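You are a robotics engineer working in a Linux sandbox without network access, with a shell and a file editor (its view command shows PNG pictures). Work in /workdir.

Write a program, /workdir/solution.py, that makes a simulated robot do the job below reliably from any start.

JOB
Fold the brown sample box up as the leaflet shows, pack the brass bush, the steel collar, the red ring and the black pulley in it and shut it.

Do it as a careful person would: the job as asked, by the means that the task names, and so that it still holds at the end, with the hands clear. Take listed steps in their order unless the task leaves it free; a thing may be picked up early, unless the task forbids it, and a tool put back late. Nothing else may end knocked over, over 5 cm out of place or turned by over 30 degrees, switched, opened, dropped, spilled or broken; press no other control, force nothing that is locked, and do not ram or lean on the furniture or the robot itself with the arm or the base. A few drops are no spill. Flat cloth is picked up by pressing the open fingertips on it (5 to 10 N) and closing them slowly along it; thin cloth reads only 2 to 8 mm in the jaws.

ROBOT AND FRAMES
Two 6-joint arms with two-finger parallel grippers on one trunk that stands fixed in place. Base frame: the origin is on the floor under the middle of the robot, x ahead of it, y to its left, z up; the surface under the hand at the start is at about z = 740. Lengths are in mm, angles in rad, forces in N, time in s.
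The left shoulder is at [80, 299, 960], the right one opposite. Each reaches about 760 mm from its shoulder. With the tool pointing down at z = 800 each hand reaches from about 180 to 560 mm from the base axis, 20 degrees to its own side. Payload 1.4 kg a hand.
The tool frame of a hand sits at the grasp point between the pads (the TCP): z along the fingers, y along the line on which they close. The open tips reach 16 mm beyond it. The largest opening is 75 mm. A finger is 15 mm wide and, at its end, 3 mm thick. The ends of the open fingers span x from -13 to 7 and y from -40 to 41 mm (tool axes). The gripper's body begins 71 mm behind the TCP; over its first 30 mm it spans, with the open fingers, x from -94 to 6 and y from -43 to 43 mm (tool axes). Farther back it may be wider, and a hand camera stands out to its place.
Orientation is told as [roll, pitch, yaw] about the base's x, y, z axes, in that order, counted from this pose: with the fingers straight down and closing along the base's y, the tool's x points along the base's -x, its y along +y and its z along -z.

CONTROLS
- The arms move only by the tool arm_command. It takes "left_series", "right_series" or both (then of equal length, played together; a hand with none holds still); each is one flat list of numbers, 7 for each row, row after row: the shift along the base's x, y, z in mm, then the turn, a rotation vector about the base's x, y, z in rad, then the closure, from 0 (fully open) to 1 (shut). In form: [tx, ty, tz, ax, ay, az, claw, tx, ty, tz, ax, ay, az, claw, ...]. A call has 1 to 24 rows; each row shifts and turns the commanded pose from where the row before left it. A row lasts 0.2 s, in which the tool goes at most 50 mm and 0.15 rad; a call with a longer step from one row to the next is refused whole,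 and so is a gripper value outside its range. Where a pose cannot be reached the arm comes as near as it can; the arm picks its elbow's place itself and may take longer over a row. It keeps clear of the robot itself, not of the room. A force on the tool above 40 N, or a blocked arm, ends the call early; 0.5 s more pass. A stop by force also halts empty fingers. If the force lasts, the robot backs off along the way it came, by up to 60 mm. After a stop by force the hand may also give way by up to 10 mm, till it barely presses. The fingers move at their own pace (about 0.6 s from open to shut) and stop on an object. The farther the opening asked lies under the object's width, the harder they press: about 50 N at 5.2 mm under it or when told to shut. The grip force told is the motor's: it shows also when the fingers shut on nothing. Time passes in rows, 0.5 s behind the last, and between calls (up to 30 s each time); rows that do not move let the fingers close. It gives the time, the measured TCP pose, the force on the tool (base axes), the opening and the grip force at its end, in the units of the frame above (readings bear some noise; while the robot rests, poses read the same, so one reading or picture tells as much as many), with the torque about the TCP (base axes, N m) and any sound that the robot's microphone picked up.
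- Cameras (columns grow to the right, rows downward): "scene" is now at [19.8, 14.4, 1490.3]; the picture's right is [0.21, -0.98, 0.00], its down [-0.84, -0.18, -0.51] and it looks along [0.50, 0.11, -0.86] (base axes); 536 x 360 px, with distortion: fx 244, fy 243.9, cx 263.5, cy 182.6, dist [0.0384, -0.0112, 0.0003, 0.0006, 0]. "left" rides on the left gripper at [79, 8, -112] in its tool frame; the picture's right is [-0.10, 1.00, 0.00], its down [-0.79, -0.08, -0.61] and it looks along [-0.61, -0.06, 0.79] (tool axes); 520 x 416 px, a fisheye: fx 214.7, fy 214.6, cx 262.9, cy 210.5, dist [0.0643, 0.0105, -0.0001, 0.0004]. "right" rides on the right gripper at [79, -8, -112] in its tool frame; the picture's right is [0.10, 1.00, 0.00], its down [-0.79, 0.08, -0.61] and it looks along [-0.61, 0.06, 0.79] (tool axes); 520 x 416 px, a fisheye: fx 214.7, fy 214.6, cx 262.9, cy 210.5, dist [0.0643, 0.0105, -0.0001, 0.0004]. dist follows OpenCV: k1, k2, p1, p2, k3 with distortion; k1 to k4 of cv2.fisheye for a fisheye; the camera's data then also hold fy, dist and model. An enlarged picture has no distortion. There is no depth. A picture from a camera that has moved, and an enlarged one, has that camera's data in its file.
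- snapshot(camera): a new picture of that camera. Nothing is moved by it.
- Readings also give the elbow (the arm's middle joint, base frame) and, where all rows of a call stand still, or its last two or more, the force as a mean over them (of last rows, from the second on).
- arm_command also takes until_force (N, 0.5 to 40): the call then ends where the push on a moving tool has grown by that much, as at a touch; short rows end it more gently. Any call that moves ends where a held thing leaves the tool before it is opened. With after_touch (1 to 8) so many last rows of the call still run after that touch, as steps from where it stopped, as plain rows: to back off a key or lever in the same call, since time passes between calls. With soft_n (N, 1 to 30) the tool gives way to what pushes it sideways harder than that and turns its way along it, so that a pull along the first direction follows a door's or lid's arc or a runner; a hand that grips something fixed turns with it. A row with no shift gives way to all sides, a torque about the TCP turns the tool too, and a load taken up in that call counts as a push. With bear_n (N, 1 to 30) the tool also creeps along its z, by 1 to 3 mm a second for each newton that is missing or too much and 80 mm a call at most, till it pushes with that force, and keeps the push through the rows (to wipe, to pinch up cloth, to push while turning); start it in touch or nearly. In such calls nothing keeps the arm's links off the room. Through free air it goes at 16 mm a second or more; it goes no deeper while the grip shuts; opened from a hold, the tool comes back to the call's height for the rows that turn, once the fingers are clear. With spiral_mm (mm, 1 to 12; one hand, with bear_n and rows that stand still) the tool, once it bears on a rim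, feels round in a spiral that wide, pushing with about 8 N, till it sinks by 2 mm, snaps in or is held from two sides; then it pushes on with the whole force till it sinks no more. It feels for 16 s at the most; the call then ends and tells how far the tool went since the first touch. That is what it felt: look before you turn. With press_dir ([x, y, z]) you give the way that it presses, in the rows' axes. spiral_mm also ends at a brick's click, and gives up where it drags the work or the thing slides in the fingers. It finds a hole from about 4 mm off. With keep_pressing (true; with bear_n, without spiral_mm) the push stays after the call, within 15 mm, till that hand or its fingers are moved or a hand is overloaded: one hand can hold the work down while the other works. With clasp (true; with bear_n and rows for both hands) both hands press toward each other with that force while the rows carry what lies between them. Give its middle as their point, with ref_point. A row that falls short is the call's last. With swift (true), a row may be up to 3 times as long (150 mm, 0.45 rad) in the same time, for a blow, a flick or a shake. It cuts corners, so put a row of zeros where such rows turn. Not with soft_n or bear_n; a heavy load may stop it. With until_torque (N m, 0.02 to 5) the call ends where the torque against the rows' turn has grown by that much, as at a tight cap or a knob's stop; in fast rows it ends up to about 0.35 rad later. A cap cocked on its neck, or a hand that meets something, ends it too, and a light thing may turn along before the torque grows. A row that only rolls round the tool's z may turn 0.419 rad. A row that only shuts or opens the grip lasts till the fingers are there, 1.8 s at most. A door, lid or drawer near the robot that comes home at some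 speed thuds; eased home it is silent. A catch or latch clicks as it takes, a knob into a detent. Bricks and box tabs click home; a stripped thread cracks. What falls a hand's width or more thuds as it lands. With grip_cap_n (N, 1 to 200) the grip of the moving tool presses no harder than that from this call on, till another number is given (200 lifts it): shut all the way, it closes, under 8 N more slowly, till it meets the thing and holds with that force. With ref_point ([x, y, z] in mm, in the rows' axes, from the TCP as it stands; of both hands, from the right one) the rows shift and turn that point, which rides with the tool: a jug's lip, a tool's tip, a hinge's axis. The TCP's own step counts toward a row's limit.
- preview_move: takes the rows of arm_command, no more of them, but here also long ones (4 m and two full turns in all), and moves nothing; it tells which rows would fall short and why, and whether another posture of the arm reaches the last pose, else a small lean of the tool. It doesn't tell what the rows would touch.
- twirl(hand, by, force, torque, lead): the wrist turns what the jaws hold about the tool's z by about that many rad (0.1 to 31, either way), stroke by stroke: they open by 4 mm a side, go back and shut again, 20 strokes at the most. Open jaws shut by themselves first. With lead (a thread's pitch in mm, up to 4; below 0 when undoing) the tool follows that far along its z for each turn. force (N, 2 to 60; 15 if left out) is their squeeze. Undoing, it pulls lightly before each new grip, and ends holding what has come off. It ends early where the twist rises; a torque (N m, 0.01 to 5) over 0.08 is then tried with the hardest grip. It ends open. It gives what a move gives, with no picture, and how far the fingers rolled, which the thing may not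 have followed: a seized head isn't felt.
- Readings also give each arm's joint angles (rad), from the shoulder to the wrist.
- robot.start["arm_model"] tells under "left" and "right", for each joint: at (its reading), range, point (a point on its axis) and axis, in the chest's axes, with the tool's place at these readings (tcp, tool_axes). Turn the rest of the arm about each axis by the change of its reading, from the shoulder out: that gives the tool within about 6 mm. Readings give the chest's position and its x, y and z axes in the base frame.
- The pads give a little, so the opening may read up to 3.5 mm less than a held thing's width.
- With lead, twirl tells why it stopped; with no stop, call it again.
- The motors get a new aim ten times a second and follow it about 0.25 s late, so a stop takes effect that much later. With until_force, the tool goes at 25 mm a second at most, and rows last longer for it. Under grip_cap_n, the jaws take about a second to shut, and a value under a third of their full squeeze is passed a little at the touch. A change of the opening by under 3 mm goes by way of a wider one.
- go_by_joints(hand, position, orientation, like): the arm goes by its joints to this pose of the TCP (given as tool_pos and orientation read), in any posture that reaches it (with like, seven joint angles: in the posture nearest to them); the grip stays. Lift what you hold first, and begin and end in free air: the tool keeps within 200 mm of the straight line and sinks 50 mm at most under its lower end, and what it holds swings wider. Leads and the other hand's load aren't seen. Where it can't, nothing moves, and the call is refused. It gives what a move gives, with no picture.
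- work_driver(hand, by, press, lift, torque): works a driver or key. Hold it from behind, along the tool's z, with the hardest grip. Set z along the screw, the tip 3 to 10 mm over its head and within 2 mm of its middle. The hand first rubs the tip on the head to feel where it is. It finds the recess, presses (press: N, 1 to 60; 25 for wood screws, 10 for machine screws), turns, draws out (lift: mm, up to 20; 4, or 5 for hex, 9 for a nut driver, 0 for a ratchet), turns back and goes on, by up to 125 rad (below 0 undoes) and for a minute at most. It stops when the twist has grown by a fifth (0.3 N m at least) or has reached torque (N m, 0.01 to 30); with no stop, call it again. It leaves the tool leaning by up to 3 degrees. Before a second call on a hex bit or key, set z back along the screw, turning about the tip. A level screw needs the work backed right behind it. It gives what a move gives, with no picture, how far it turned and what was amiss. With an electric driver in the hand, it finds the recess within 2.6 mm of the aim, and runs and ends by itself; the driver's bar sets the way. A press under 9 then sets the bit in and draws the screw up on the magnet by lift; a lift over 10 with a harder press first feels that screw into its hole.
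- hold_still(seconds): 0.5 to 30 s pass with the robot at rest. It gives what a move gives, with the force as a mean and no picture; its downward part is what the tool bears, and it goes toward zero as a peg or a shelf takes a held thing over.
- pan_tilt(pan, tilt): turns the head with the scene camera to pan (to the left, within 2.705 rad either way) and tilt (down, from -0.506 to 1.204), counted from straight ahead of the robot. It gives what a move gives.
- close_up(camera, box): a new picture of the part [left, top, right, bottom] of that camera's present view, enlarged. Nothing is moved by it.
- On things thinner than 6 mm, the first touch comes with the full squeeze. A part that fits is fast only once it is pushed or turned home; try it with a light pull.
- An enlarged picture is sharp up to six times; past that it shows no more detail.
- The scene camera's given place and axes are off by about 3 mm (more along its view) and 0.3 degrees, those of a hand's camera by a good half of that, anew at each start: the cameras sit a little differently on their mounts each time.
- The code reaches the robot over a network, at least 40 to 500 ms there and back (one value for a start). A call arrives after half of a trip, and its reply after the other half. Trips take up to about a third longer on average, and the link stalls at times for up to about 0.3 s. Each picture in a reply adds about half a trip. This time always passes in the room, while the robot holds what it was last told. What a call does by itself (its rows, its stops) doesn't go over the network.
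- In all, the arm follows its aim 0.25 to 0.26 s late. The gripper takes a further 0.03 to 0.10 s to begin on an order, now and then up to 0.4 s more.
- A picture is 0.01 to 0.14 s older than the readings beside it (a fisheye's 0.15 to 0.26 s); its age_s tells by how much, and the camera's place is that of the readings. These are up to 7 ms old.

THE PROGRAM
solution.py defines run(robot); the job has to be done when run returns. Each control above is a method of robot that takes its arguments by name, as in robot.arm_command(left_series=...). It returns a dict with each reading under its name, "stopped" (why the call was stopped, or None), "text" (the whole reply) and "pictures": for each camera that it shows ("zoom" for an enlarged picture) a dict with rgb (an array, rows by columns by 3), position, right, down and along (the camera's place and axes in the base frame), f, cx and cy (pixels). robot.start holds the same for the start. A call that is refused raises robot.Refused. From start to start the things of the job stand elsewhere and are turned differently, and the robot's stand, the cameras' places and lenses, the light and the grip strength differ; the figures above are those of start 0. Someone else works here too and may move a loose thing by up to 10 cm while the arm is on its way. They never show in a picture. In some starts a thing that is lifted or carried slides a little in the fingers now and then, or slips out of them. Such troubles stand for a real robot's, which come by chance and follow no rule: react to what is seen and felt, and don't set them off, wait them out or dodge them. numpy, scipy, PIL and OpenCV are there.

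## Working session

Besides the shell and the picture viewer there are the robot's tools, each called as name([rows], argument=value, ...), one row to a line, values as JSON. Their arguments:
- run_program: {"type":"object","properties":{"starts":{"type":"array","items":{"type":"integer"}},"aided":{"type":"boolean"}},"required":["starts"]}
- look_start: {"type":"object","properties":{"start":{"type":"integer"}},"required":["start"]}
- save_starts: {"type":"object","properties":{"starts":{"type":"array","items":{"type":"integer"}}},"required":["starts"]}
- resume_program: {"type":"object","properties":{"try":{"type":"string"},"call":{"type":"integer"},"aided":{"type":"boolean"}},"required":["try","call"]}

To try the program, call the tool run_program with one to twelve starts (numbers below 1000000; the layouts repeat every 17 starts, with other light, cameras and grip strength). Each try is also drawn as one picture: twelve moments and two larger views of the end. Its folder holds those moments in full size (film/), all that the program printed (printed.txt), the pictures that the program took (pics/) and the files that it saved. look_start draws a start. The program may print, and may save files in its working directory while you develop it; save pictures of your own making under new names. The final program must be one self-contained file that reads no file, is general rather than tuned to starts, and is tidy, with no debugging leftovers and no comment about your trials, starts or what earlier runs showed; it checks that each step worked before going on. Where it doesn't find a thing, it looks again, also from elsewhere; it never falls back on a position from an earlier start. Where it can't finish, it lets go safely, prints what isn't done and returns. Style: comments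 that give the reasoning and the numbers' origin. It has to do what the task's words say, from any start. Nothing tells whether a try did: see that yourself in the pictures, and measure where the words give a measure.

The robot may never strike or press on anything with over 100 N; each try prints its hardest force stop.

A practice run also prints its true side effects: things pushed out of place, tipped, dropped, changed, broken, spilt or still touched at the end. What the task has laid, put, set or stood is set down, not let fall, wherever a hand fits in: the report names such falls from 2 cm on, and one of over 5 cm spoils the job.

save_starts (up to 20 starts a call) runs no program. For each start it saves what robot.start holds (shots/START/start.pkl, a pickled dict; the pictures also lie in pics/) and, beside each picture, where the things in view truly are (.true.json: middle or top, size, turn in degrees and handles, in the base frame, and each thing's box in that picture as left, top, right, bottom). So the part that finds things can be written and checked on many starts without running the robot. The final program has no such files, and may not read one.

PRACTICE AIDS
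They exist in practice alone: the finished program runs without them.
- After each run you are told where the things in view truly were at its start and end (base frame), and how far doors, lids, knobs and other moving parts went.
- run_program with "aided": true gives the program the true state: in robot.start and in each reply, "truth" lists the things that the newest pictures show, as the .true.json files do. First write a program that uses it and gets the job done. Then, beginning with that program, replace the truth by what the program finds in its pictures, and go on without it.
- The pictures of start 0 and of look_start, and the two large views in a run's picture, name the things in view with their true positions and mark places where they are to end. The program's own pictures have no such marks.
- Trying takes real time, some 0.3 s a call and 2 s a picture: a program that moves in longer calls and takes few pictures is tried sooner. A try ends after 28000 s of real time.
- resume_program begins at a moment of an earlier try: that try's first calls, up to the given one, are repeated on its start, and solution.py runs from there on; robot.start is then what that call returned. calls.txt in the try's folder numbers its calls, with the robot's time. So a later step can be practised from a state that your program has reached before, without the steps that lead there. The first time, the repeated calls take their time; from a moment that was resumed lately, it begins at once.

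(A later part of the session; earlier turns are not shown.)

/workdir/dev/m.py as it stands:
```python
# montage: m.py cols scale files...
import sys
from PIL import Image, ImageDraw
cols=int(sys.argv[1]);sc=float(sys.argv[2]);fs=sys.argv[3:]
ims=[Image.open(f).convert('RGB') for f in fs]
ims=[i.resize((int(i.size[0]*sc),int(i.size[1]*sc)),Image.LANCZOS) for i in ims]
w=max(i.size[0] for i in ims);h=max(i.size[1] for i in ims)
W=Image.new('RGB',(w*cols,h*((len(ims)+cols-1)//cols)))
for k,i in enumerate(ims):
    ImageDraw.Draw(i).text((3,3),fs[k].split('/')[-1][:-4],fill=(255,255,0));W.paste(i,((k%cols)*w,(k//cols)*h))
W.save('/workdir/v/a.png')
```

```bash
cd /workdir; grep -nE "==|brass|pulley|\?\?|  > " runs/108_start408/log.txt | cut -c1-150 | head -50; grep -n "look" runs/108_start408/log.txt | awk -F'#' '{split($2,a," "); if(a[1]>490 && a[1]<530) print}' | cut -c1-90
```

```text
1:  !! 0 == find_box
3:  !! 3 == sides
5:  !! 5 brass bush scene 1.00
6:    5 part brass bush scene [302.6 498.5   0. ] err [-5.4 -2.5] true z (10.0, 0)
10:  !! 5 black pulley scene 0.84
11:    5 part black pulley scene [316.5 424.2  -0. ] err [-7.5 -6.8] true z (9.0, 0)
14:  !! 6 black pulley left 0.80
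18:  !! 7 black pulley right 0.47
61:   > 123 stopped in row 6 (left hand): the held thing left the tool; the commanded pose is now the measured one
77:   > 170 stopped in row 6 (left hand): the held thing left the tool; the commanded pose is now the measured one
78:   > 171 stopped in row 2 (left hand): the held thing left the tool; the commanded pose is now the measured one
83:  !! 180 == ears
101:  !! 234 == front
133:   > 307 heard: click, click
136:  !! 314 == wings
163:   > 398 stopped in row 6 (right hand): the held thing left the tool; the commanded pose is now the measured one
179:   > 444 stopped in row 6 (right hand): the held thing left the tool; the commanded pose is now the measured one
184:  !! 453 == back
193:  !! 497 == fill
194:  !! 500 brass bush left 1.00
195:    500 part brass bush left [284.7 510.6   0. ] err [-23.3   9.6] true z (10.0, 0)
196:  !! 503 brass bush left 1.00
197:    503 part brass bush left [285.1 510.4  -0. ] err [-22.9   9.4] true z (10.0, 0)
198:    506 ground 2.4 brass bush w65.6 g0 F [0.9 0.7 5.7] M [ 0.6  2.  -0.4] 
199:  !! 506 brass bush left 1.00
200:    506 part brass bush left [281.  506.6  -0. ] err [-27.    5.6] true z (10.0, 0)
201:    511 gripped brass bush w26.9 g50 F [0.1 0.3 2.4] M [0.1 0.5 0. ] 
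202:   > 512 stopped in row 9 (left hand): the held thing left the tool; the commanded pose is now the measured one
204:  !! 514 brass bush scene 0.40
206:  !! 515 brass bush left 0.55
208:  !! 516 brass bush right 0.62
210:  !! 518 brass bush scene 0.45
212:  !! 519 brass bush left 0.65
214:  !! 520 brass bush right 0.62
216:  !! 522 brass bush left 0.00
217:    522 part brass bush left None err None true z (21.0, 39)
219:  !! 524 brass bush scene 0.05
221:  !! 525 brass bush left 0.07
223:  !! 526 brass bush right 0.31
225:  !! 528 brass bush scene 0.45
227:  !! 529 brass bush left 0.70
229:  !! 530 brass bush right 0.61
230:  ?? 530 not found: brass bush
236:  !! 546 brass bush scene 0.45
238:  !! 547 brass bush left 0.59
240:  !! 548 brass bush right 0.00
242:  !! 550 brass bush scene 0.45
244:  !! 551 brass bush left 0.60
246:  !! 552 brass bush right 0.06
248:  !! 554 brass bush left 0.05
191:  look scene 0.98 #493 t836 box 389,131,180 (true 403,125,179 z1 tilt0) fr=88(90) to=7
192:  look scene 0.99 #497 t845 box 386,7,179 (true 398,2,179 z1 tilt0) fr=88(90) to=73(80
203:  look scene 0.99 #514 t867 box 386,7,179 (true 398,2,179 z1 tilt0) fr=88(90) to=73(80
205:  look left 0.99 #515 t867 box 386,7,179 (true 398,2,179 z1 tilt0) fr=88(90) to=72(80)
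207:  look right 0.97 #516 t867 box 387,7,180 (true 398,2,179 z1 tilt0) fr=88(90) to=71(80
209:  look scene 0.98 #518 t872 box 387,7,180 (true 398,2,179 z1 tilt0) fr=88(90) to=71(80
211:  look left 0.95 #519 t872 box 387,7,180 (true 398,2,179 z1 tilt0) fr=88(90) to=70(80)
213:  look right 1.00 #520 t872 box 387,7,180 (true 398,2,179 z1 tilt0) fr=88(90) to=70(80
215:  look left 1.00 #522 t879 box 387,7,180 (true 398,2,179 z1 tilt0) fr=89(90) to=70(80)
218:  look scene 0.99 #524 t884 box 387,7,180 (true 398,2,179 z1 tilt0) fr=89(90) to=70(80
220:  look left 1.00 #525 t884 box 387,7,180 (true 398,2,179 z1 tilt0) fr=90(90) to=70(80)
222:  look right 0.97 #526 t884 box 387,7,180 (true 398,2,179 z1 tilt0) fr=90(90) to=70(80
224:  look scene 0.97 #528 t889 box 387,7,180 (true 398,2,179 z1 tilt0) fr=89(90) to=69(80
226:  look left 0.99 #529 t889 box 387,8,180 (true 398,2,179 z1 tilt0) fr=89(90) to=70(80)
```

```bash
cd /workdir; sed -n 1,215p dev/parts.py
```

```text
from steps import *

# ---------------------------------------------------------------- packing

UPRIGHT = 10   # degrees that the hand leans toward its camera when it sets a part into the box
LOW = 38       # mm over the bench at which a carried part clears the others, and would not fall far
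SURE = 0.78    # a part in plain view has a likeness of 0.9 or more; the room's own shapes come up to 0.75
CAMERA = np.array([84, 0, -112.])   # middle of a hand's camera in the tool frame, from the job sheet


class Packer(Folder):
    """Finds the parts, clears them out of the blank's way, and packs them into the open box."""

    def __init__(self, rig):
        super().__init__(rig)
        # Where each part was last seen, and places at which a closer look has not found what was thought there.
        self.places, self.phantoms = {}, []
        # The part over which the fingers last stopped higher than the bench should be.
        self.doubted = None

    def packed(self, name):
        return name in self.places and self.places[name][2] > TABLE + 1

    def others(self, name):
        return [place for other, place in self.places.items() if other != name]

    @staticmethod
    def hand_for(place):
        return 'left' if place[1] > 0 else 'right'

    # ------------------------------------------------------------ finding them

    def sighting(self, view, name, centre, reach, ruled_out=()):
        """Where a picture shows a part, on the bench or, where `centre` lies on it, on the box's floor;
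        and by how much it is surer of that than it has to be."""
        rig, taken = self.rig, [*self.others(name), *ruled_out]
        for hand in HANDS:
            # A hand camera is a black lump of the pulley's size: what lies behind it does not count.
            ray = rig.where(hand, CAMERA + [4, 0, -8])[0] - view.eye
            if hand != view.camera and ray[2] < 0:
                taken += [(view.eye + ray * (z - view.eye[2]) / ray[2]) * [1, 1, 0] + TABLE * Z
                          for z in (TABLE - 10, TABLE + 30)]
        place, likely = find_part(view, name, centre, reach, taken)
        rig.say('%s %s %.2f' % (name, view.camera, likely))
        return place, likely - SURE

    def spot_part(self, view, name, centre, reach):
        """Tells whether a picture shows a part near a place, and notes where."""
        place, surplus = self.sighting(view, name, centre, reach)
        if surplus > 0:
            self.places[name] = place
        self.rig.note_part(name, place if surplus > 0 else None, view.camera)
        return surplus > 0

    def survey(self, names):
        """Find these parts anew, and those whose place is not known. For hidden ones, look from other places."""
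        rig, best = self.rig, {name: 0 for name in PARTS if name in names or name not in self.places}
        hints = []
        for name in best:
            self.places.pop(name, None)
        for x, y, lean in ((340, 300, 40), (290, 320, 0), (340, 180, 40), (340, 400, 30)):
            self.draw_back(x, y, lean)
            for camera in ('scene', *HANDS):
                view = rig.picture(camera)
                self.box.follow(view)
                # The head searches the bench as far as the arms reach, a hand its own half of that.
                centre = (self.edge + 230) * X + (0 if camera == 'scene' else 290 * self.own(camera)) + TABLE * Z
                for name in [name for name in best if best[name] < 0.15]:
                    place, surplus = self.sighting(view, name, centre, (240, 620 if camera == 'scene' else 340),
                                                   [place for other, place in self.phantoms if other == name])
                    # Two cameras that half recognise a part at one place are as good as one that is sure.
                    if surplus > -0.2:
                        if any(eye != camera and other == name and np.linalg.norm(there - place) < 25
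                               for eye, other, there in hints):
                            surplus = max(surplus, 0.01)
                        hints.append((camera, name, place))
                    if surplus > best[name]:
                        self.places[name], best[name] = place, surplus
                        rig.note_part(name, place, camera)
                if all(surplus > 0.15 for surplus in best.values()):
                    break
            if lean == 0 and self.box.angles['front'] > 80:
                view = self.peer_in()
                for name in best:
                    if name not in self.places:
                        self.spot_part(view, name, self.on_box(0, 0, CARD), (70, 55))
            if len(self.places) == len(PARTS):
                return
        self.phantoms = []
        raise Trouble('not found: ' + ', '.join(name for name in PARTS if name not in self.places))

    def peer_in(self):
        """A picture from straight over the open box."""
        rig, hand, side = self.rig, self.lead, self.own(self.lead)
        R = leaning(-90 * side[1], 15, 90 * side[1])
        rig.travel(hand, self.on_box(0, 0, 75) - 45 * side, R, opening=75, clear=130)
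        view = rig.picture(hand)
        self.box.follow(view)
        return view

    # ------------------------------------------------------------ room and reach

    def crowding(self, name, place, R):
        """By how many mm the open gripper, as a row of balls, would run into the card, the other parts, the
        robot's trunk (x = 180), the wall beside the bench or the leaflet that leans at the back of it.
        Card that would hide the part from the hand's camera counts as 30 mm."""
        y, frames = PARTS[name][0] + 12, self.box.frames()
        balls = np.array([(0, y, 8, 8), (0, -y, 8, 8), (-12, y + 9, -25, 20), (-12, -y - 9, -25, 20),
                          (-20, 28, -68, 30), (-20, -28, -68, 30), (-70, 0, -75, 32), (*CAMERA, 26)])
        at, size = place + (balls[:, :3] - TIP) @ R.T, balls[:, 3]
        card = np.concatenate([PANELS[n].face @ A.T + t for n, (A, t) in frames.items()])
        raised = np.array([place + 1000 * Z, *card[card[:, 2] > TABLE + 10]])
        gaps = [cKDTree(raised).query(at)[0] - 5, at[:, 0] - 180, at[:, 1] - self.ends[0] + 30,
                np.where(at[:, 2] > TABLE + 45, self.edge + 335 + 0.3 * (at[:, 2] - TABLE) - at[:, 0], 99)]
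        gaps += [np.linalg.norm(at - other - 4 * Z, axis=1) - 25 for other in self.others(name)]
        hidden = card_depth(frames, at[-1] + 50 * Z, place + 10 * Z + y * ROUND[::5]).min() < 0
        return (size - np.array(gaps)).clip(0).max(1).sum() + 30 * hidden

    def approach(self, name, place, leans=(UPRIGHT, 20, 30, 40, 48, 52, -15, -30)):
        """The lean and the tool's axes for a part at a place: as upright, and as straight out from the arm's
        foot, as reach and room allow. Also tells what it lacks in room."""
        hand = self.hand_for(place)
        out = place - self.rig.chains[hand].point[0]
        heading, options = deg(np.arctan2(out[1], out[0])), []
        for lean in leans:
            for swing in (0, 30, -30, 60, -60, 90, -90):
                R = leaning(heading + swing, lean, heading + swing + 180)
                crowding = self.crowding(name, place, R)
                cost = crowding + abs(lean - UPRIGHT) / 2 + abs(swing) / 30 + 30 * (lean > 40)
                options.append((cost, lean, R, crowding))
        for _, lean, R, crowding in sorted(options, key=lambda option: option[0]):
            # A closer look may put the part farther out; beyond a lean of 52 degrees the camera meets the bench.
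            far = place + unit(out * [1, 1, 0]) * min(18, 3 * (52 - lean))
            if self.rig.reaches(hand, [(place, R), (far, R), (far + 60 * Z, R)]) and not (
                    place[0] < 370 and self.rig.meets_body(hand, place - 6 * X, R, TIP)):
                return lean, R, crowding
        return None, None, np.inf

    def in_the_way(self):
        """Points that the blank passes on its way to the station, and where the hands work at its two ends."""
        blank = np.concatenate([np.r_[p.rim, p.face[::4]] for p in PANELS.values()])
        poses = [self.box.pose + k * self.gap(self.station) for k in np.linspace(0, 1, 9)]
        ends = [self.on_box(u, v, 0, self.station) for u in (-45, 0, 45) for v in (-215, 350)]
        return np.concatenate([blank @ turn(Z, pose[2]).T + [*pose[:2], TABLE] for pose in poses] + [ends])

    def by_lid(self, name, pose):
        """Whether the half-raised lid of a box at that pose leaves the hand no room over a part: it ends 245 mm
        from the floor's middle, and the gripper needs another 65."""
        u, v, _ = (self.places[name] - self.on_box(0, 0, 0, pose)) @ turn(Z, pose[2])
        return self.box.angles['back'] > 10 and abs(u) < 150 and 80 < v < 310

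    def handy(self, name, place, busy):
        """Whether a part can wait at this place till it is packed: beyond the raised lid, in easy reach, and
        with a good finger's width between its rim and the `busy` points."""
        lean, _, crowding = self.approach(name, place) if abs(place[1]) > 315 else (None, None, 0)
        return lean == UPRIGHT and crowding < 6 and np.linalg.norm(busy - place, axis=1).min() > 58

    def waiting_place(self, name, hand, lean, busy):
        """The handy place on a hand's side of the bench that is nearest to the box, and the tool's axes for it."""
        side = self.own(hand)
        grid = [x * X + y * side + TABLE * Z for x in np.arange(self.edge + 60, 500, 20) for y in range(345, 540, 15)]
        for place in sorted(grid, key=lambda place: np.linalg.norm(place[:2] - [380, 350 * side[1]])):
            if (self.ends[0] + 60 < place[1] < self.ends[1] - 60 and np.linalg.norm(busy - place, axis=1).min() > 70
                    and all(np.linalg.norm(other - place) > 85 for other in self.others(name))
                    and self.handy(name, place, busy)):
                _, R, crowding = self.approach(name, place, [lean])
                if crowding < 10:
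                    return place, R
        raise Trouble(f'there is no room to set the {name} aside')

    def clearance(self, hand):
        """How high a hand carries its fingertips: over the parts, the walls, or the raised lid."""
        return 55 if self.box.angles['front'] < 80 else 85 if hand == self.lead else 175

    # ------------------------------------------------------------ handling them

    @staticmethod
    def lowest(lean):
        """The corner of the fingertips that meets the bench first when the hand leans."""
        return TIP + lean / 12 * X

    def pick(self, name):
        """Take a part from the bench, following it if it is moved meanwhile; returns the hand and its lean."""
        rig, (radius, _, ledge, width) = self.rig, PARTS[name]
        for _ in range(5):
            place = self.places[name]
            hand, (lean, R, _) = self.hand_for(place), self.approach(name, place)
            if self.packed(name) or lean is None or self.by_lid(name, self.box.pose):
                raise Trouble(f'the {name} is out of reach')
            at = self.lowest(lean)
            rig.travel(hand, place + 50 * Z, R, at, min(75, 2 * radius + 24), self.clearance(hand))
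            view = rig.picture(hand)
            if not self.spot_part(view, name, place, (130, 130)):
                self.phantoms.append((name, place))
                raise Trouble(f'the {name} is not where it was')
            # The flatter the camera looks, the more a wrong height of the hand puts the part off along its view.
            off = self.places[name] - place
            if np.linalg.norm(off) < 15 + 0.7 * max(0, lean - UPRIGHT):
                break
        else:
            raise Trouble(f'the {name} keeps moving')
        # So the open fingers first touch the bench astride the part, and the picture is read again with that height.
        place = place + (off if rig.reaches(hand, [(place + off, R)], 0.02) else off @ R[:, 1] * R[:, 1])
        rig.settle(hand, place + 32 * Z, R, at, tries=1)
        rig.move({hand: [rig.aim(hand, place + 11 * Z, R, at)]}, step=8)
        rig.move({hand: [rig.aim(hand, place, R, at, -3.5 * Z)]}, step=4)
        rig.report(hand, name, 'ground %.1f' % (rig.where(hand, at)[0][2] - TABLE))
        # Fingers that stop nearly a part's height too soon may stand on it. If they stop there again after a new
        # look, it is the hand's height that is off: 5 degrees at the wrist are 15 mm at the tips.
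        if rig.where(hand, at)[0][2] > TABLE + 13 and self.doubted != name:
            self.doubted = name
            raise Trouble(f'a finger may have come down on the {name}')
        self.doubted = None
        rig.touched(hand, at)
        self.box.correct(view)
```

```bash
cd /workdir; sed -n '215,360p' dev/parts.py; sed -n '/^def find_part/,$p' dev/core.py; sed -n '519,526p' dev/core.py
```

```text
        self.box.correct(view)
        self.spot_part(view, name, self.places[name], (45, 45))
        # Leaning fingers have to reach past its middle, or they would squeeze it out. They close in over the
        # flange, if it has one, and then take it as deep as they can.
        place = self.places[name] + 7 * R[:, 2] * [1, 1, 0]
        rig.settle(hand, place + 11 * Z, R, at, within=2.5)
        rig.grip(hand, width + 6)
        rig.move({hand: [rig.aim(hand, place + ledge * Z, R, at, -1.5 * Z)]}, step=4)
        rig.grip(hand, 0)
        rig.report(hand, name, 'gripped')
        # The pads give, so the opening reads up to 3.5 mm less than the part's width.
        if not width - 4 < rig.width(hand) < width + 2:
            raise Trouble(f'the {name} is not between the fingers')
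        return hand, lean

    def put(self, hand, name, place, R, lean):
        """Lower the held part till it stands under a push of 4 N, let go of it and see where it is."""
        rig, at, tips = self.rig, self.lowest(lean), place + PARTS[name][2] * Z
        if rig.width(hand) < 15:
            raise Trouble(f'the {name} has slipped out')
        rig.settle(hand, tips + 28 * Z, R, at, tries=1)
        rig.move({hand: [rig.aim(hand, tips + 11 * Z, R, at)]}, step=8)
        rig.move({hand: [rig.aim(hand, tips, R, at, -4 * Z)]}, step=4)
        rig.report(hand, name, 'set %.1f' % (rig.where(hand, at)[0] - tips)[2])
        rig.push(hand, [rig.aim(hand, tips, R, at, -1 * Z),
                        rig.aim(hand, tips + 2 * Z, R, at, opening=rig.width(hand) + 12)], step=8)
        rig.move({hand: [rig.aim(hand, tips + up * Z, R, at) for up in (25, 70)]}, step=15)
        self.places[name] = place
        rig.wait(0.5)
        if not self.spot_part(rig.picture(hand), name, place, (30, 30)):
            raise Trouble(f'the {name} is not where it was put')

    def set_aside(self, name, hand, lean, busy):
        """Carry the held part to a waiting place and stand it there."""
        place, R = self.waiting_place(name, hand, lean, busy)
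        self.rig.travel(hand, place + 36 * Z, R, clear=LOW if self.box.angles['front'] < 80 else 85)
        self.put(hand, name, place, R, lean)

    def recover(self):
        """After a mishap with a part: set down whatever is held, open the hands and draw them up."""
        rig = self.rig
        for hand in HANDS:
            point, R = rig.where(hand)
            if rig.opening[hand] < 5 and rig.width(hand) > 15:
                # The touch that ends this move is reported as a stop.
                with suppress(Trouble):
                    down = rig.aim(hand, point * [1, 1, 0] + TABLE * Z, R, force=-2 * Z)
                    rig.move({hand: [down]}, step=5, until_force=12)
                rig.grip(hand, min(75, rig.width(hand) + 12))
            point = rig.where(hand)[0]
            if point[2] < TABLE + 60 and rig.width(hand) > 15:
                rig.push(hand, [rig.aim(hand, point - 60 * R[:, 2], R)], step=15)

    def clear_bench(self):
        """Move the parts that lie in the blank's way, or too far out to be packed in one go, to handy places."""
        self.survey(PARTS)
        for _ in range(10):
            busy = self.in_the_way()
            awkward = [name for name, place in self.places.items() if not self.handy(name, place, busy)]
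            if not awkward:
                return
            name = min(awkward, key=lambda name: self.places[name][0])
            try:
                self.set_aside(name, *self.pick(name), busy)
            except Trouble:
                self.recover()
                self.survey([name])
        raise Trouble('the parts cannot be cleared out of the way')

    def berth(self, name, hand):
        """A free place on the box's floor: one of four in a square, in the hand's own row if it can be, that
        leave the fingers room between the parts and the walls. Else whatever room is left."""
        row = -31 if hand == self.lead else 31
        spots = [(u, v) for v in (row, -row) for u in (33, -33)]
        spots += [(u, v) for u in range(-44, 45, 11) for v in (-40, 0, 40)]
        return next((u, v) for room in (58, 50, 0) for u, v in spots
                    if all(np.linalg.norm(other - self.on_box(u, v, CARD)) > room for other in self.others(name)))

    def stow(self, name, hand):
        """Carry the held part over the front wall or the lid, stand it in the box and take the hand away."""
        rig, (u, v) = self.rig, self.berth(name, hand)

        def tool():
            """Closing along the box's length, with the camera toward the hand's own side."""
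            yaw = (deg(self.box.pose[2]) + 90) % 180 - 90 - 90 * self.own(hand)[1]
            return leaning(yaw, UPRIGHT, yaw + 180)

        if hand == self.rear:
            rig.travel(hand, self.on_box(u, 170, 175), tool(), clear=175)
        elif (rig.where(hand)[0] - self.on_box(0, -200, 0)) @ self.own(hand) > 0:
            rig.travel(hand, self.on_box(u, -165, LOW), tool(), clear=LOW)
        rig.travel(hand, self.on_box(u, v, 85), tool(), clear=85)
        rig.look(hand)
        rig.settle(hand, self.on_box(u, v, 65), tool(), tries=1)
        self.put(hand, name, self.on_box(u, v, CARD), tool(), UPRIGHT)
        if hand == self.rear:
            rig.move({hand: [rig.aim(hand, self.on_box(0, 170, 175), rig.where(hand)[1])]})
        else:
            self.park(hand)

    def shift_box(self, aside):
        """Slide the open box, with the parts in it, to the middle or 150 mm aside, away from what its lid covers."""
        rig, hand, goal = self.rig, self.lead, self.middle + 150 * aside * self.own(self.lead)
        if np.hypot(*self.gap(goal)[:2]) < 45:
            return
        inside = {name: (place - self.on_box(0, 0, 0)) @ turn(Z, self.box.pose[2])
                  for name, place in self.places.items() if self.packed(name)}
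        self.park(self.rear)
        self.hold_front(goal, 'scene')
        point, R = rig.where(hand)
        rig.push(hand, [rig.aim(hand, point, R)], step=8)
        rig.grip(hand, 30)
        rig.move({hand: [rig.aim(hand, point + 55 * Z, R)]}, step=20)
        self.park(hand)
        rig.look('scene')
        self.places.update({name: self.on_box(*place) for name, place in inside.items()})

    def pack(self):
        """Pack the parts one by one, those on the lead hand's side first. A part that has to be taken with a
        leaning hand, or from beside the lid, is first set down where it can be taken upright."""
        for _ in range(16):
            if len(self.places) < len(PARTS):
                try:
                    self.survey([])
                except Trouble:
                    self.shift_box(aside=True)
                    self.survey([])
            loose = [name for name in PARTS if not self.packed(name)]
            if not loose:
                return self.shift_box(aside=False)
            name = min(loose, key=lambda name: (self.hand_for(self.places[name]) == self.rear, self.places[name][0]))
            hemmed_in = self.by_lid(name, self.middle)
            self.shift_box(aside=hemmed_in)
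            try:
                hand, lean = self.pick(name)
                if lean == UPRIGHT and not hemmed_in:
                    self.stow(name, hand)
                else:
                    self.set_aside(name, hand, lean, self.on_box(0, 0, 0)[None])
            except Trouble:
                self.recover()
                del self.places[name]
        raise Trouble('not packed: ' + ', '.join(loose))
def find_part(view, name, centre, reach, taken=()):
    """Where the part stands, within `reach` (x, y) of `centre` and not on a place that another one has taken,
    and how sure that is (0..1)."""
    places = np.mgrid[-reach[0]:reach[0] + 1:5, -reach[1]:reach[1] + 1:5, :1].reshape(3, -1).T + centre
    for other in taken:
        places = places[np.linalg.norm(places - other, axis=1) > 28]
    if len(places) < 4:
        return centre, 0
    # Colours bleed over some three pixels, which from afar is a centimetre. So the search, on a grid of 5 mm,
    # samples well off the rim; the exact place is then where the step right at the rim is sharpest.
    pixel = view.pixel(centre)
    score = np.concatenate([likeness(view, name, some, 6, 4 + 2.5 * pixel)[0] for some in np.array_split(places, 4)])
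    places = places[score.argmax()] + np.mgrid[-10:11, -10:11, :1].reshape(3, -1).T
    pixel = view.pixel(places[0])
    sharp = likeness(view, name, places, 1.5 + pixel, 1.5 + pixel)[1]
    weight = (sharp - 0.85 * sharp.max()).clip(1e-9)
    return weight @ places / weight.sum(), score.max()
    step = np.linalg.norm([tint - beyond[0], yellow - beyond[1], 0.4 * brighter], axis=0)
    return (colour * ground * np.tanh(step / np.where(close, 0.07, 0.12))).mean(1), (colour * ground * step).mean(1)


def find_part(view, name, centre, reach, taken=()):
    """Where the part stands, within `reach` (x, y) of `centre` and not on a place that another one has taken,
    and how sure that is (0..1)."""
    places = np.mgrid[-reach[0]:reach[0] + 1:5, -reach[1]:reach[1] + 1:5, :1].reshape(3, -1).T + centre
```

```bash
cd /workdir; R=runs/108_start408; python3 dev/m.py 3 0.85 $R/ov503.png $R/ov506.png $R/ov515.png $R/ov519.png $R/ov522.png $R/ov529.png
```

```text
Traceback (most recent call last):
  File "/workdir/dev/m.py", line 5, in <module>
    ims=[Image.open(f).convert('RGB') for f in fs]
         ~~~~~~~~~~^^^
FileNotFoundError: [Errno 2] No such file or directory: 'runs/108_start408/ov506.png'
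```

View /workdir/v/a.png

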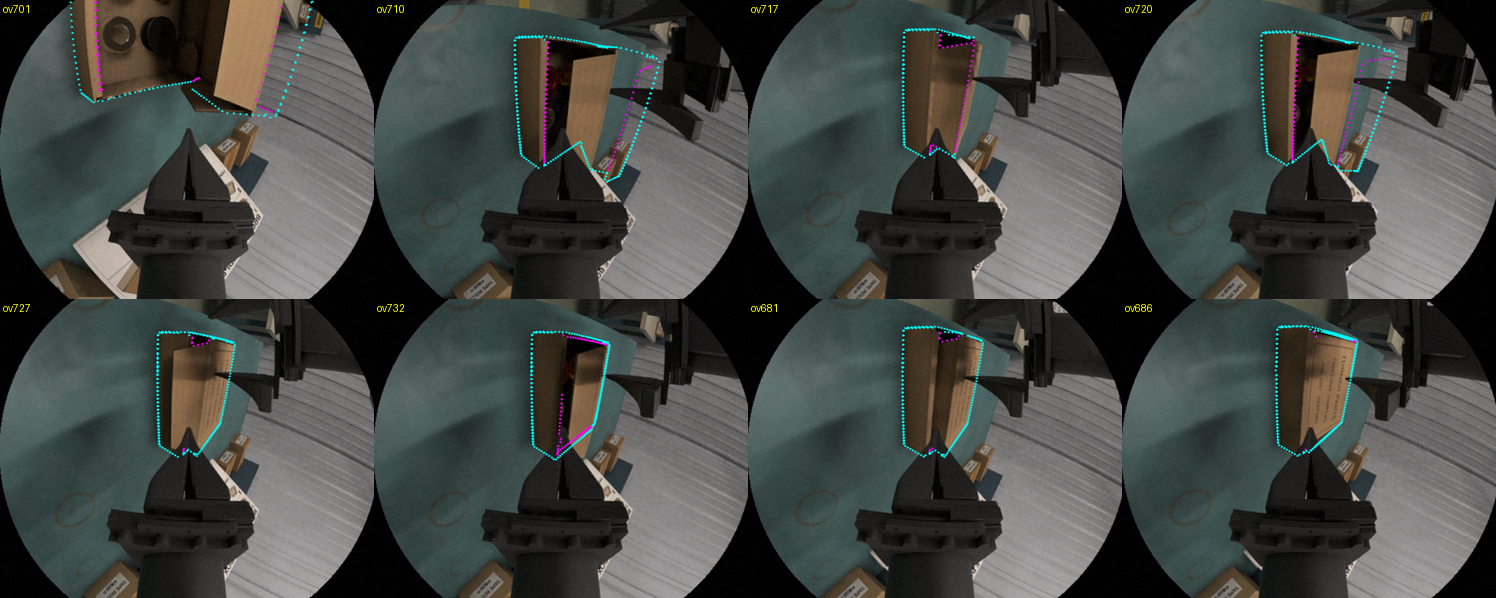

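```bash
cd /workdir; R=runs/108_start408; python3 dev/m.py 3 0.85 $R/ov503.png $R/ov515.png $R/ov522.png
```

```text
(no output)
```

View /workdir/v/a.png

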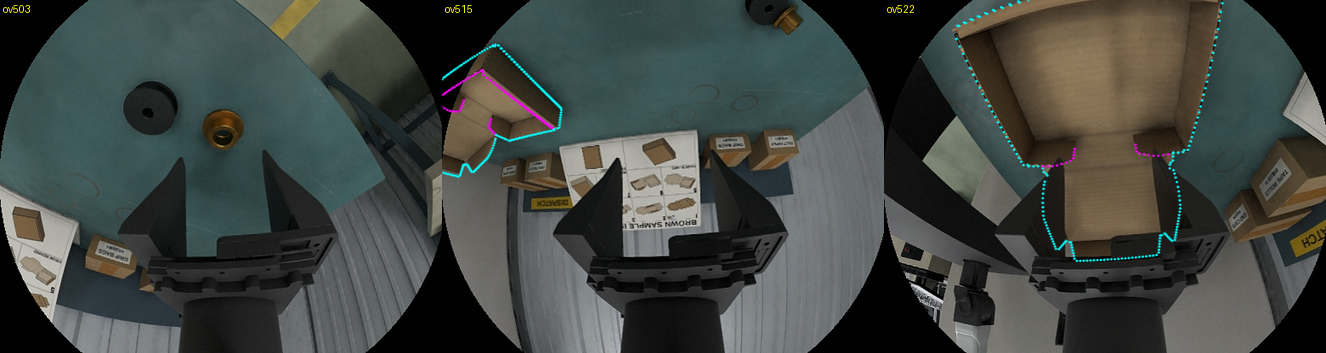

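```bash
cd /workdir; cat dev/parts.py; wc -l dev/*.py solution.py
```

```text
from steps import *

# ---------------------------------------------------------------- packing

UPRIGHT = 10   # degrees that the hand leans toward its camera when it sets a part into the box
LOW = 38       # mm over the bench at which a carried part clears the others, and would not fall far
SURE = 0.78    # a part in plain view has a likeness of 0.9 or more; the room's own shapes come up to 0.75
CAMERA = np.array([84, 0, -112.])   # middle of a hand's camera in the tool frame, from the job sheet


class Packer(Folder):
    """Finds the parts, clears them out of the blank's way, and packs them into the open box."""

    def __init__(self, rig):
        super().__init__(rig)
        # Where each part was last seen, and places at which a closer look has not found what was thought there.
        self.places, self.phantoms = {}, []
        # The part over which the fingers last stopped higher than the bench should be.
        self.doubted = None

    def packed(self, name):
        return name in self.places and self.places[name][2] > TABLE + 1

    def others(self, name):
        return [place for other, place in self.places.items() if other != name]

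    @staticmethod
    def hand_for(place):
        return 'left' if place[1] > 0 else 'right'

    # ------------------------------------------------------------ finding them

    def sighting(self, view, name, centre, reach, ruled_out=()):
        """Where a picture shows a part, on the bench or, where `centre` lies on it, on the box's floor;
        and by how much it is surer of that than it has to be."""
        rig, taken = self.rig, [*self.others(name), *ruled_out]
        for hand in HANDS:
            # A hand camera is a black lump of the pulley's size: what lies behind it does not count.
            ray = rig.where(hand, CAMERA + [4, 0, -8])[0] - view.eye
            if hand != view.camera and ray[2] < 0:
                taken += [(view.eye + ray * (z - view.eye[2]) / ray[2]) * [1, 1, 0] + TABLE * Z
                          for z in (TABLE - 10, TABLE + 30)]
        place, likely = find_part(view, name, centre, reach, taken)
        rig.say('%s %s %.2f' % (name, view.camera, likely))
        return place, likely - SURE

    def spot_part(self, view, name, centre, reach):
        """Tells whether a picture shows a part near a place, and notes where."""
        place, surplus = self.sighting(view, name, centre, reach)
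        if surplus > 0:
            self.places[name] = place
        self.rig.note_part(name, place if surplus > 0 else None, view.camera)
        return surplus > 0

    def survey(self, names):
        """Find these parts anew, and those whose place is not known. For hidden ones, look from other places."""
        rig, best = self.rig, {name: 0 for name in PARTS if name in names or name not in self.places}
        hints = []
        for name in best:
            self.places.pop(name, None)
        for x, y, lean in ((340, 300, 40), (290, 320, 0), (340, 180, 40), (340, 400, 30)):
            self.draw_back(x, y, lean)
            for camera in ('scene', *HANDS):
                view = rig.picture(camera)
                self.box.follow(view)
                # The head searches the bench as far as the arms reach, a hand its own half of that.
                centre = (self.edge + 230) * X + (0 if camera == 'scene' else 290 * self.own(camera)) + TABLE * Z
                for name in [name for name in best if best[name] < 0.15]:
                    place, surplus = self.sighting(view, name, centre, (240, 620 if camera == 'scene' else 340),
                                                   [place for other, place in self.phantoms if other == name])
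                    # Two cameras that half recognise a part at one place are as good as one that is sure.
                    if surplus > -0.2:
                        if any(eye != camera and other == name and np.linalg.norm(there - place) < 25
                               for eye, other, there in hints):
                            surplus = max(surplus, 0.01)
                        hints.append((camera, name, place))
                    if surplus > best[name]:
                        self.places[name], best[name] = place, surplus
                        rig.note_part(name, place, camera)
                if all(surplus > 0.15 for surplus in best.values()):
                    break
            if lean == 0 and self.box.angles['front'] > 80:
                view = self.peer_in()
                for name in best:
                    if name not in self.places:
                        self.spot_part(view, name, self.on_box(0, 0, CARD), (70, 55))
            if len(self.places) == len(PARTS):
                return
        self.phantoms = []
        raise Trouble('not found: ' + ', '.join(name for name in PARTS if name not in self.places))

    def peer_in(self):
        """A picture from straight over the open box."""
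        rig, hand, side = self.rig, self.lead, self.own(self.lead)
        R = leaning(-90 * side[1], 15, 90 * side[1])
        rig.travel(hand, self.on_box(0, 0, 75) - 45 * side, R, opening=75, clear=130)
        view = rig.picture(hand)
        self.box.follow(view)
        return view

    # ------------------------------------------------------------ room and reach

    def crowding(self, name, place, R):
        """By how many mm the open gripper, as a row of balls, would run into the card, the other parts, the
        robot's trunk (x = 180), the wall beside the bench or the leaflet that leans at the back of it.
        Card that would hide the part from the hand's camera counts as 30 mm."""
        y, frames = PARTS[name][0] + 12, self.box.frames()
        balls = np.array([(0, y, 8, 8), (0, -y, 8, 8), (-12, y + 9, -25, 20), (-12, -y - 9, -25, 20),
                          (-20, 28, -68, 30), (-20, -28, -68, 30), (-70, 0, -75, 32), (*CAMERA, 26)])
        at, size = place + (balls[:, :3] - TIP) @ R.T, balls[:, 3]
        card = np.concatenate([PANELS[n].face @ A.T + t for n, (A, t) in frames.items()])
        raised = np.array([place + 1000 * Z, *card[card[:, 2] > TABLE + 10]])
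        gaps = [cKDTree(raised).query(at)[0] - 5, at[:, 0] - 180, at[:, 1] - self.ends[0] + 30,
                np.where(at[:, 2] > TABLE + 45, self.edge + 335 + 0.3 * (at[:, 2] - TABLE) - at[:, 0], 99)]
        gaps += [np.linalg.norm(at - other - 4 * Z, axis=1) - 25 for other in self.others(name)]
        hidden = card_depth(frames, at[-1] + 50 * Z, place + 10 * Z + y * ROUND[::5]).min() < 0
        return (size - np.array(gaps)).clip(0).max(1).sum() + 30 * hidden

    def approach(self, name, place, leans=(UPRIGHT, 20, 30, 40, 48, 52, -15, -30)):
        """The lean and the tool's axes for a part at a place: as upright, and as straight out from the arm's
        foot, as reach and room allow. Also tells what it lacks in room."""
        hand = self.hand_for(place)
        out = place - self.rig.chains[hand].point[0]
        heading, options = deg(np.arctan2(out[1], out[0])), []
        for lean in leans:
            for swing in (0, 30, -30, 60, -60, 90, -90):
                R = leaning(heading + swing, lean, heading + swing + 180)
                crowding = self.crowding(name, place, R)
                cost = crowding + abs(lean - UPRIGHT) / 2 + abs(swing) / 30 + 30 * (lean > 40)
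                options.append((cost, lean, R, crowding))
        for _, lean, R, crowding in sorted(options, key=lambda option: option[0]):
            # A closer look may put the part farther out; beyond a lean of 52 degrees the camera meets the bench.
            far = place + unit(out * [1, 1, 0]) * min(18, 3 * (52 - lean))
            if self.rig.reaches(hand, [(place, R), (far, R), (far + 60 * Z, R)]) and not (
                    place[0] < 370 and self.rig.meets_body(hand, place - 6 * X, R, TIP)):
                return lean, R, crowding
        return None, None, np.inf

    def in_the_way(self):
        """Points that the blank passes on its way to the station, and where the hands work at its two ends."""
        blank = np.concatenate([np.r_[p.rim, p.face[::4]] for p in PANELS.values()])
        poses = [self.box.pose + k * self.gap(self.station) for k in np.linspace(0, 1, 9)]
        ends = [self.on_box(u, v, 0, self.station) for u in (-45, 0, 45) for v in (-215, 350)]
        return np.concatenate([blank @ turn(Z, pose[2]).T + [*pose[:2], TABLE] for pose in poses] + [ends])

    def by_lid(self, name, pose):
        """Whether the half-raised lid of a box at that pose leaves the hand no room over a part: it ends 245 mm
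        from the floor's middle, and the gripper needs another 65."""
        u, v, _ = (self.places[name] - self.on_box(0, 0, 0, pose)) @ turn(Z, pose[2])
        return self.box.angles['back'] > 10 and abs(u) < 150 and 80 < v < 310

    def handy(self, name, place, busy):
        """Whether a part can wait at this place till it is packed: beyond the raised lid, in easy reach, and
        with a good finger's width between its rim and the `busy` points."""
        lean, _, crowding = self.approach(name, place) if abs(place[1]) > 315 else (None, None, 0)
        return lean == UPRIGHT and crowding < 6 and np.linalg.norm(busy - place, axis=1).min() > 58

    def waiting_place(self, name, hand, lean, busy):
        """The handy place on a hand's side of the bench that is nearest to the box, and the tool's axes for it."""
        side = self.own(hand)
        grid = [x * X + y * side + TABLE * Z for x in np.arange(self.edge + 60, 500, 20) for y in range(345, 540, 15)]
        for place in sorted(grid, key=lambda place: np.linalg.norm(place[:2] - [380, 350 * side[1]])):
            if (self.ends[0] + 60 < place[1] < self.ends[1] - 60 and np.linalg.norm(busy - place, axis=1).min() > 70
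                    and all(np.linalg.norm(other - place) > 85 for other in self.others(name))
                    and self.handy(name, place, busy)):
                _, R, crowding = self.approach(name, place, [lean])
                if crowding < 10:
                    return place, R
        raise Trouble(f'there is no room to set the {name} aside')

    def clearance(self, hand):
        """How high a hand carries its fingertips: over the parts, the walls, or the raised lid."""
        return 55 if self.box.angles['front'] < 80 else 85 if hand == self.lead else 175

    # ------------------------------------------------------------ handling them

    @staticmethod
    def lowest(lean):
        """The corner of the fingertips that meets the bench first when the hand leans."""
        return TIP + lean / 12 * X

    def pick(self, name):
        """Take a part from the bench, following it if it is moved meanwhile; returns the hand and its lean."""
        rig, (radius, _, ledge, width) = self.rig, PARTS[name]
        for _ in range(5):
            place = self.places[name]
            hand, (lean, R, _) = self.hand_for(place), self.approach(name, place)
            if self.packed(name) or lean is None or self.by_lid(name, self.box.pose):
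                raise Trouble(f'the {name} is out of reach')
            at = self.lowest(lean)
            rig.travel(hand, place + 50 * Z, R, at, min(75, 2 * radius + 24), self.clearance(hand))
            view = rig.picture(hand)
            if not self.spot_part(view, name, place, (130, 130)):
                self.phantoms.append((name, place))
                raise Trouble(f'the {name} is not where it was')
            # The flatter the camera looks, the more a wrong height of the hand puts the part off along its view.
            off = self.places[name] - place
            if np.linalg.norm(off) < 15 + 0.7 * max(0, lean - UPRIGHT):
                break
        else:
            raise Trouble(f'the {name} keeps moving')
        # So the open fingers first touch the bench astride the part, and the picture is read again with that height.
        place = place + (off if rig.reaches(hand, [(place + off, R)], 0.02) else off @ R[:, 1] * R[:, 1])
        rig.settle(hand, place + 32 * Z, R, at, tries=1)
        rig.move({hand: [rig.aim(hand, place + 11 * Z, R, at)]}, step=8)
        rig.move({hand: [rig.aim(hand, place, R, at, -3.5 * Z)]}, step=4)
        rig.report(hand, name, 'ground %.1f' % (rig.where(hand, at)[0][2] - TABLE))
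        # Fingers that stop nearly a part's height too soon may stand on it. If they stop there again after a new
        # look, it is the hand's height that is off: 5 degrees at the wrist are 15 mm at the tips.
        if rig.where(hand, at)[0][2] > TABLE + 13 and self.doubted != name:
            self.doubted = name
            raise Trouble(f'a finger may have come down on the {name}')
        self.doubted = None
        rig.touched(hand, at)
        self.box.correct(view)
        self.spot_part(view, name, self.places[name], (45, 45))
        # Leaning fingers have to reach past its middle, or they would squeeze it out. They close in over the
        # flange, if it has one, and then take it as deep as they can.
        place = self.places[name] + 7 * R[:, 2] * [1, 1, 0]
        rig.settle(hand, place + 11 * Z, R, at, within=2.5)
        rig.grip(hand, width + 6)
        rig.move({hand: [rig.aim(hand, place + ledge * Z, R, at, -1.5 * Z)]}, step=4)
        rig.grip(hand, 0)
        rig.report(hand, name, 'gripped')
        # The pads give, so the opening reads up to 3.5 mm less than the part's width.
        if not width - 4 < rig.width(hand) < width + 2:
            raise Trouble(f'the {name} is not between the fingers')
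        return hand, lean

    def put(self, hand, name, place, R, lean):
        """Lower the held part till it stands under a push of 4 N, let go of it and see where it is."""
        rig, at, tips = self.rig, self.lowest(lean), place + PARTS[name][2] * Z
        if rig.width(hand) < 15:
            raise Trouble(f'the {name} has slipped out')
        rig.settle(hand, tips + 28 * Z, R, at, tries=1)
        rig.move({hand: [rig.aim(hand, tips + 11 * Z, R, at)]}, step=8)
        rig.move({hand: [rig.aim(hand, tips, R, at, -4 * Z)]}, step=4)
        rig.report(hand, name, 'set %.1f' % (rig.where(hand, at)[0] - tips)[2])
        rig.push(hand, [rig.aim(hand, tips, R, at, -1 * Z),
                        rig.aim(hand, tips + 2 * Z, R, at, opening=rig.width(hand) + 12)], step=8)
        rig.move({hand: [rig.aim(hand, tips + up * Z, R, at) for up in (25, 70)]}, step=15)
        self.places[name] = place
        rig.wait(0.5)
        if not self.spot_part(rig.picture(hand), name, place, (30, 30)):
            raise Trouble(f'the {name} is not where it was put')

    def set_aside(self, name, hand, lean, busy):
        """Carry the held part to a waiting place and stand it there."""
        place, R = self.waiting_place(name, hand, lean, busy)
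        self.rig.travel(hand, place + 36 * Z, R, clear=LOW if self.box.angles['front'] < 80 else 85)
        self.put(hand, name, place, R, lean)

    def recover(self):
        """After a mishap with a part: set down whatever is held, open the hands and draw them up."""
        rig = self.rig
        for hand in HANDS:
            point, R = rig.where(hand)
            if rig.opening[hand] < 5 and rig.width(hand) > 15:
                # The touch that ends this move is reported as a stop.
                with suppress(Trouble):
                    down = rig.aim(hand, point * [1, 1, 0] + TABLE * Z, R, force=-2 * Z)
                    rig.move({hand: [down]}, step=5, until_force=12)
                rig.grip(hand, min(75, rig.width(hand) + 12))
            point = rig.where(hand)[0]
            if point[2] < TABLE + 60 and rig.width(hand) > 15:
                rig.push(hand, [rig.aim(hand, point - 60 * R[:, 2], R)], step=15)

    def clear_bench(self):
        """Move the parts that lie in the blank's way, or too far out to be packed in one go, to handy places."""
        self.survey(PARTS)
        for _ in range(10):
            busy = self.in_the_way()
            awkward = [name for name, place in self.places.items() if not self.handy(name, place, busy)]
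            if not awkward:
                return
            name = min(awkward, key=lambda name: self.places[name][0])
            try:
                self.set_aside(name, *self.pick(name), busy)
            except Trouble:
                self.recover()
                self.survey([name])
        raise Trouble('the parts cannot be cleared out of the way')

    def berth(self, name, hand):
        """A free place on the box's floor: one of four in a square, in the hand's own row if it can be, that
        leave the fingers room between the parts and the walls. Else whatever room is left."""
        row = -31 if hand == self.lead else 31
        spots = [(u, v) for v in (row, -row) for u in (33, -33)]
        spots += [(u, v) for u in range(-44, 45, 11) for v in (-40, 0, 40)]
        return next((u, v) for room in (58, 50, 0) for u, v in spots
                    if all(np.linalg.norm(other - self.on_box(u, v, CARD)) > room for other in self.others(name)))

    def stow(self, name, hand):
        """Carry the held part over the front wall or the lid, stand it in the box and take the hand away."""
        rig, (u, v) = self.rig, self.berth(name, hand)

        def tool():
            """Closing along the box's length, with the camera toward the hand's own side."""
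            yaw = (deg(self.box.pose[2]) + 90) % 180 - 90 - 90 * self.own(hand)[1]
            return leaning(yaw, UPRIGHT, yaw + 180)

        if hand == self.rear:
            rig.travel(hand, self.on_box(u, 170, 175), tool(), clear=175)
        elif (rig.where(hand)[0] - self.on_box(0, -200, 0)) @ self.own(hand) > 0:
            rig.travel(hand, self.on_box(u, -165, LOW), tool(), clear=LOW)
        rig.travel(hand, self.on_box(u, v, 85), tool(), clear=85)
        rig.look(hand)
        rig.settle(hand, self.on_box(u, v, 65), tool(), tries=1)
        self.put(hand, name, self.on_box(u, v, CARD), tool(), UPRIGHT)
        if hand == self.rear:
            rig.move({hand: [rig.aim(hand, self.on_box(0, 170, 175), rig.where(hand)[1])]})
        else:
            self.park(hand)

    def shift_box(self, aside):
        """Slide the open box, with the parts in it, to the middle or 150 mm aside, away from what its lid covers."""
        rig, hand, goal = self.rig, self.lead, self.middle + 150 * aside * self.own(self.lead)
        if np.hypot(*self.gap(goal)[:2]) < 45:
            return
        inside = {name: (place - self.on_box(0, 0, 0)) @ turn(Z, self.box.pose[2])
                  for name, place in self.places.items() if self.packed(name)}
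        self.park(self.rear)
        self.hold_front(goal, 'scene')
        point, R = rig.where(hand)
        rig.push(hand, [rig.aim(hand, point, R)], step=8)
        rig.grip(hand, 30)
        rig.move({hand: [rig.aim(hand, point + 55 * Z, R)]}, step=20)
        self.park(hand)
        rig.look('scene')
        self.places.update({name: self.on_box(*place) for name, place in inside.items()})

    def pack(self):
        """Pack the parts one by one, those on the lead hand's side first. A part that has to be taken with a
        leaning hand, or from beside the lid, is first set down where it can be taken upright."""
        for _ in range(16):
            if len(self.places) < len(PARTS):
                try:
                    self.survey([])
                except Trouble:
                    self.shift_box(aside=True)
                    self.survey([])
            loose = [name for name in PARTS if not self.packed(name)]
            if not loose:
                return self.shift_box(aside=False)
            name = min(loose, key=lambda name: (self.hand_for(self.places[name]) == self.rear, self.places[name][0]))
            hemmed_in = self.by_lid(name, self.middle)
            self.shift_box(aside=hemmed_in)
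            try:
                hand, lean = self.pick(name)
                if lean == UPRIGHT and not hemmed_in:
                    self.stow(name, hand)
                else:
                    self.set_aside(name, hand, lean, self.on_box(0, 0, 0)[None])
            except Trouble:
                self.recover()
                del self.places[name]
        raise Trouble('not packed: ' + ', '.join(loose))
    94 dev/boxm.py
    11 dev/build.py
    45 dev/cal1.py
    21 dev/cal2.py
    28 dev/cam.py
   539 dev/core.py
    11 dev/dbg.py
     7 dev/driver.py
    15 dev/drv_flapout.py
    18 dev/drv_forced.py
     8 dev/drv_shut.py
    63 dev/dry.py
     4 dev/ed.py
    53 dev/exp018.py
    36 dev/exp021.py
    78 dev/exp023.py
    29 dev/geo.py
    35 dev/kin.py
    87 dev/lab.py
    15 dev/lint.py
    11 dev/m.py
   102 dev/mot.py
    77 dev/old_front.py
    65 dev/old_lid.py
    91 dev/old_shut.py
   357 dev/parts.py
    30 dev/pv.py
   212 dev/rig.py
   338 dev/shut.py
  2114 dev/solution_093.py
  2118 dev/solution_095.py
  2124 dev/solution_098.py
  2129 dev/solution_100.py
    14 dev/st.py
   714 dev/steps.py
    17 dev/t1.py
    11 dev/t10.py
    19 dev/t11.py
     9 dev/t12.py
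    17 dev/t13.py
    11 dev/t14.py
     9 dev/t15.py
     9 dev/t16.py
     9 dev/t17.py
    10 dev/t18.py
    11 dev/t19.py
    14 dev/t2.py
    20 dev/t20.py
     6 dev/t21.py
    10 dev/t22.py
     9 dev/t23.py
     9 dev/t24.py
     6 dev/t25.py
     8 dev/t26.py
    10 dev/t27.py
    13 dev/t28.py
    19 dev/t29.py
    15 dev/t3.py
    11 dev/t30.py
     5 dev/t31.py
     6 dev/t4.py
    19 dev/t40.py
    26 dev/t41.py
    16 dev/t42.py
     9 dev/t43.py
    13 dev/t44.py
    12 dev/t45.py
    15 dev/t46.py
    25 dev/t47.py
    26 dev/t48.py
    13 dev/t5.py
     7 dev/t6.py
    14 dev/t7.py
    20 dev/t8.py
    10 dev/t9.py
  2129 solution.py
 14340 total
```

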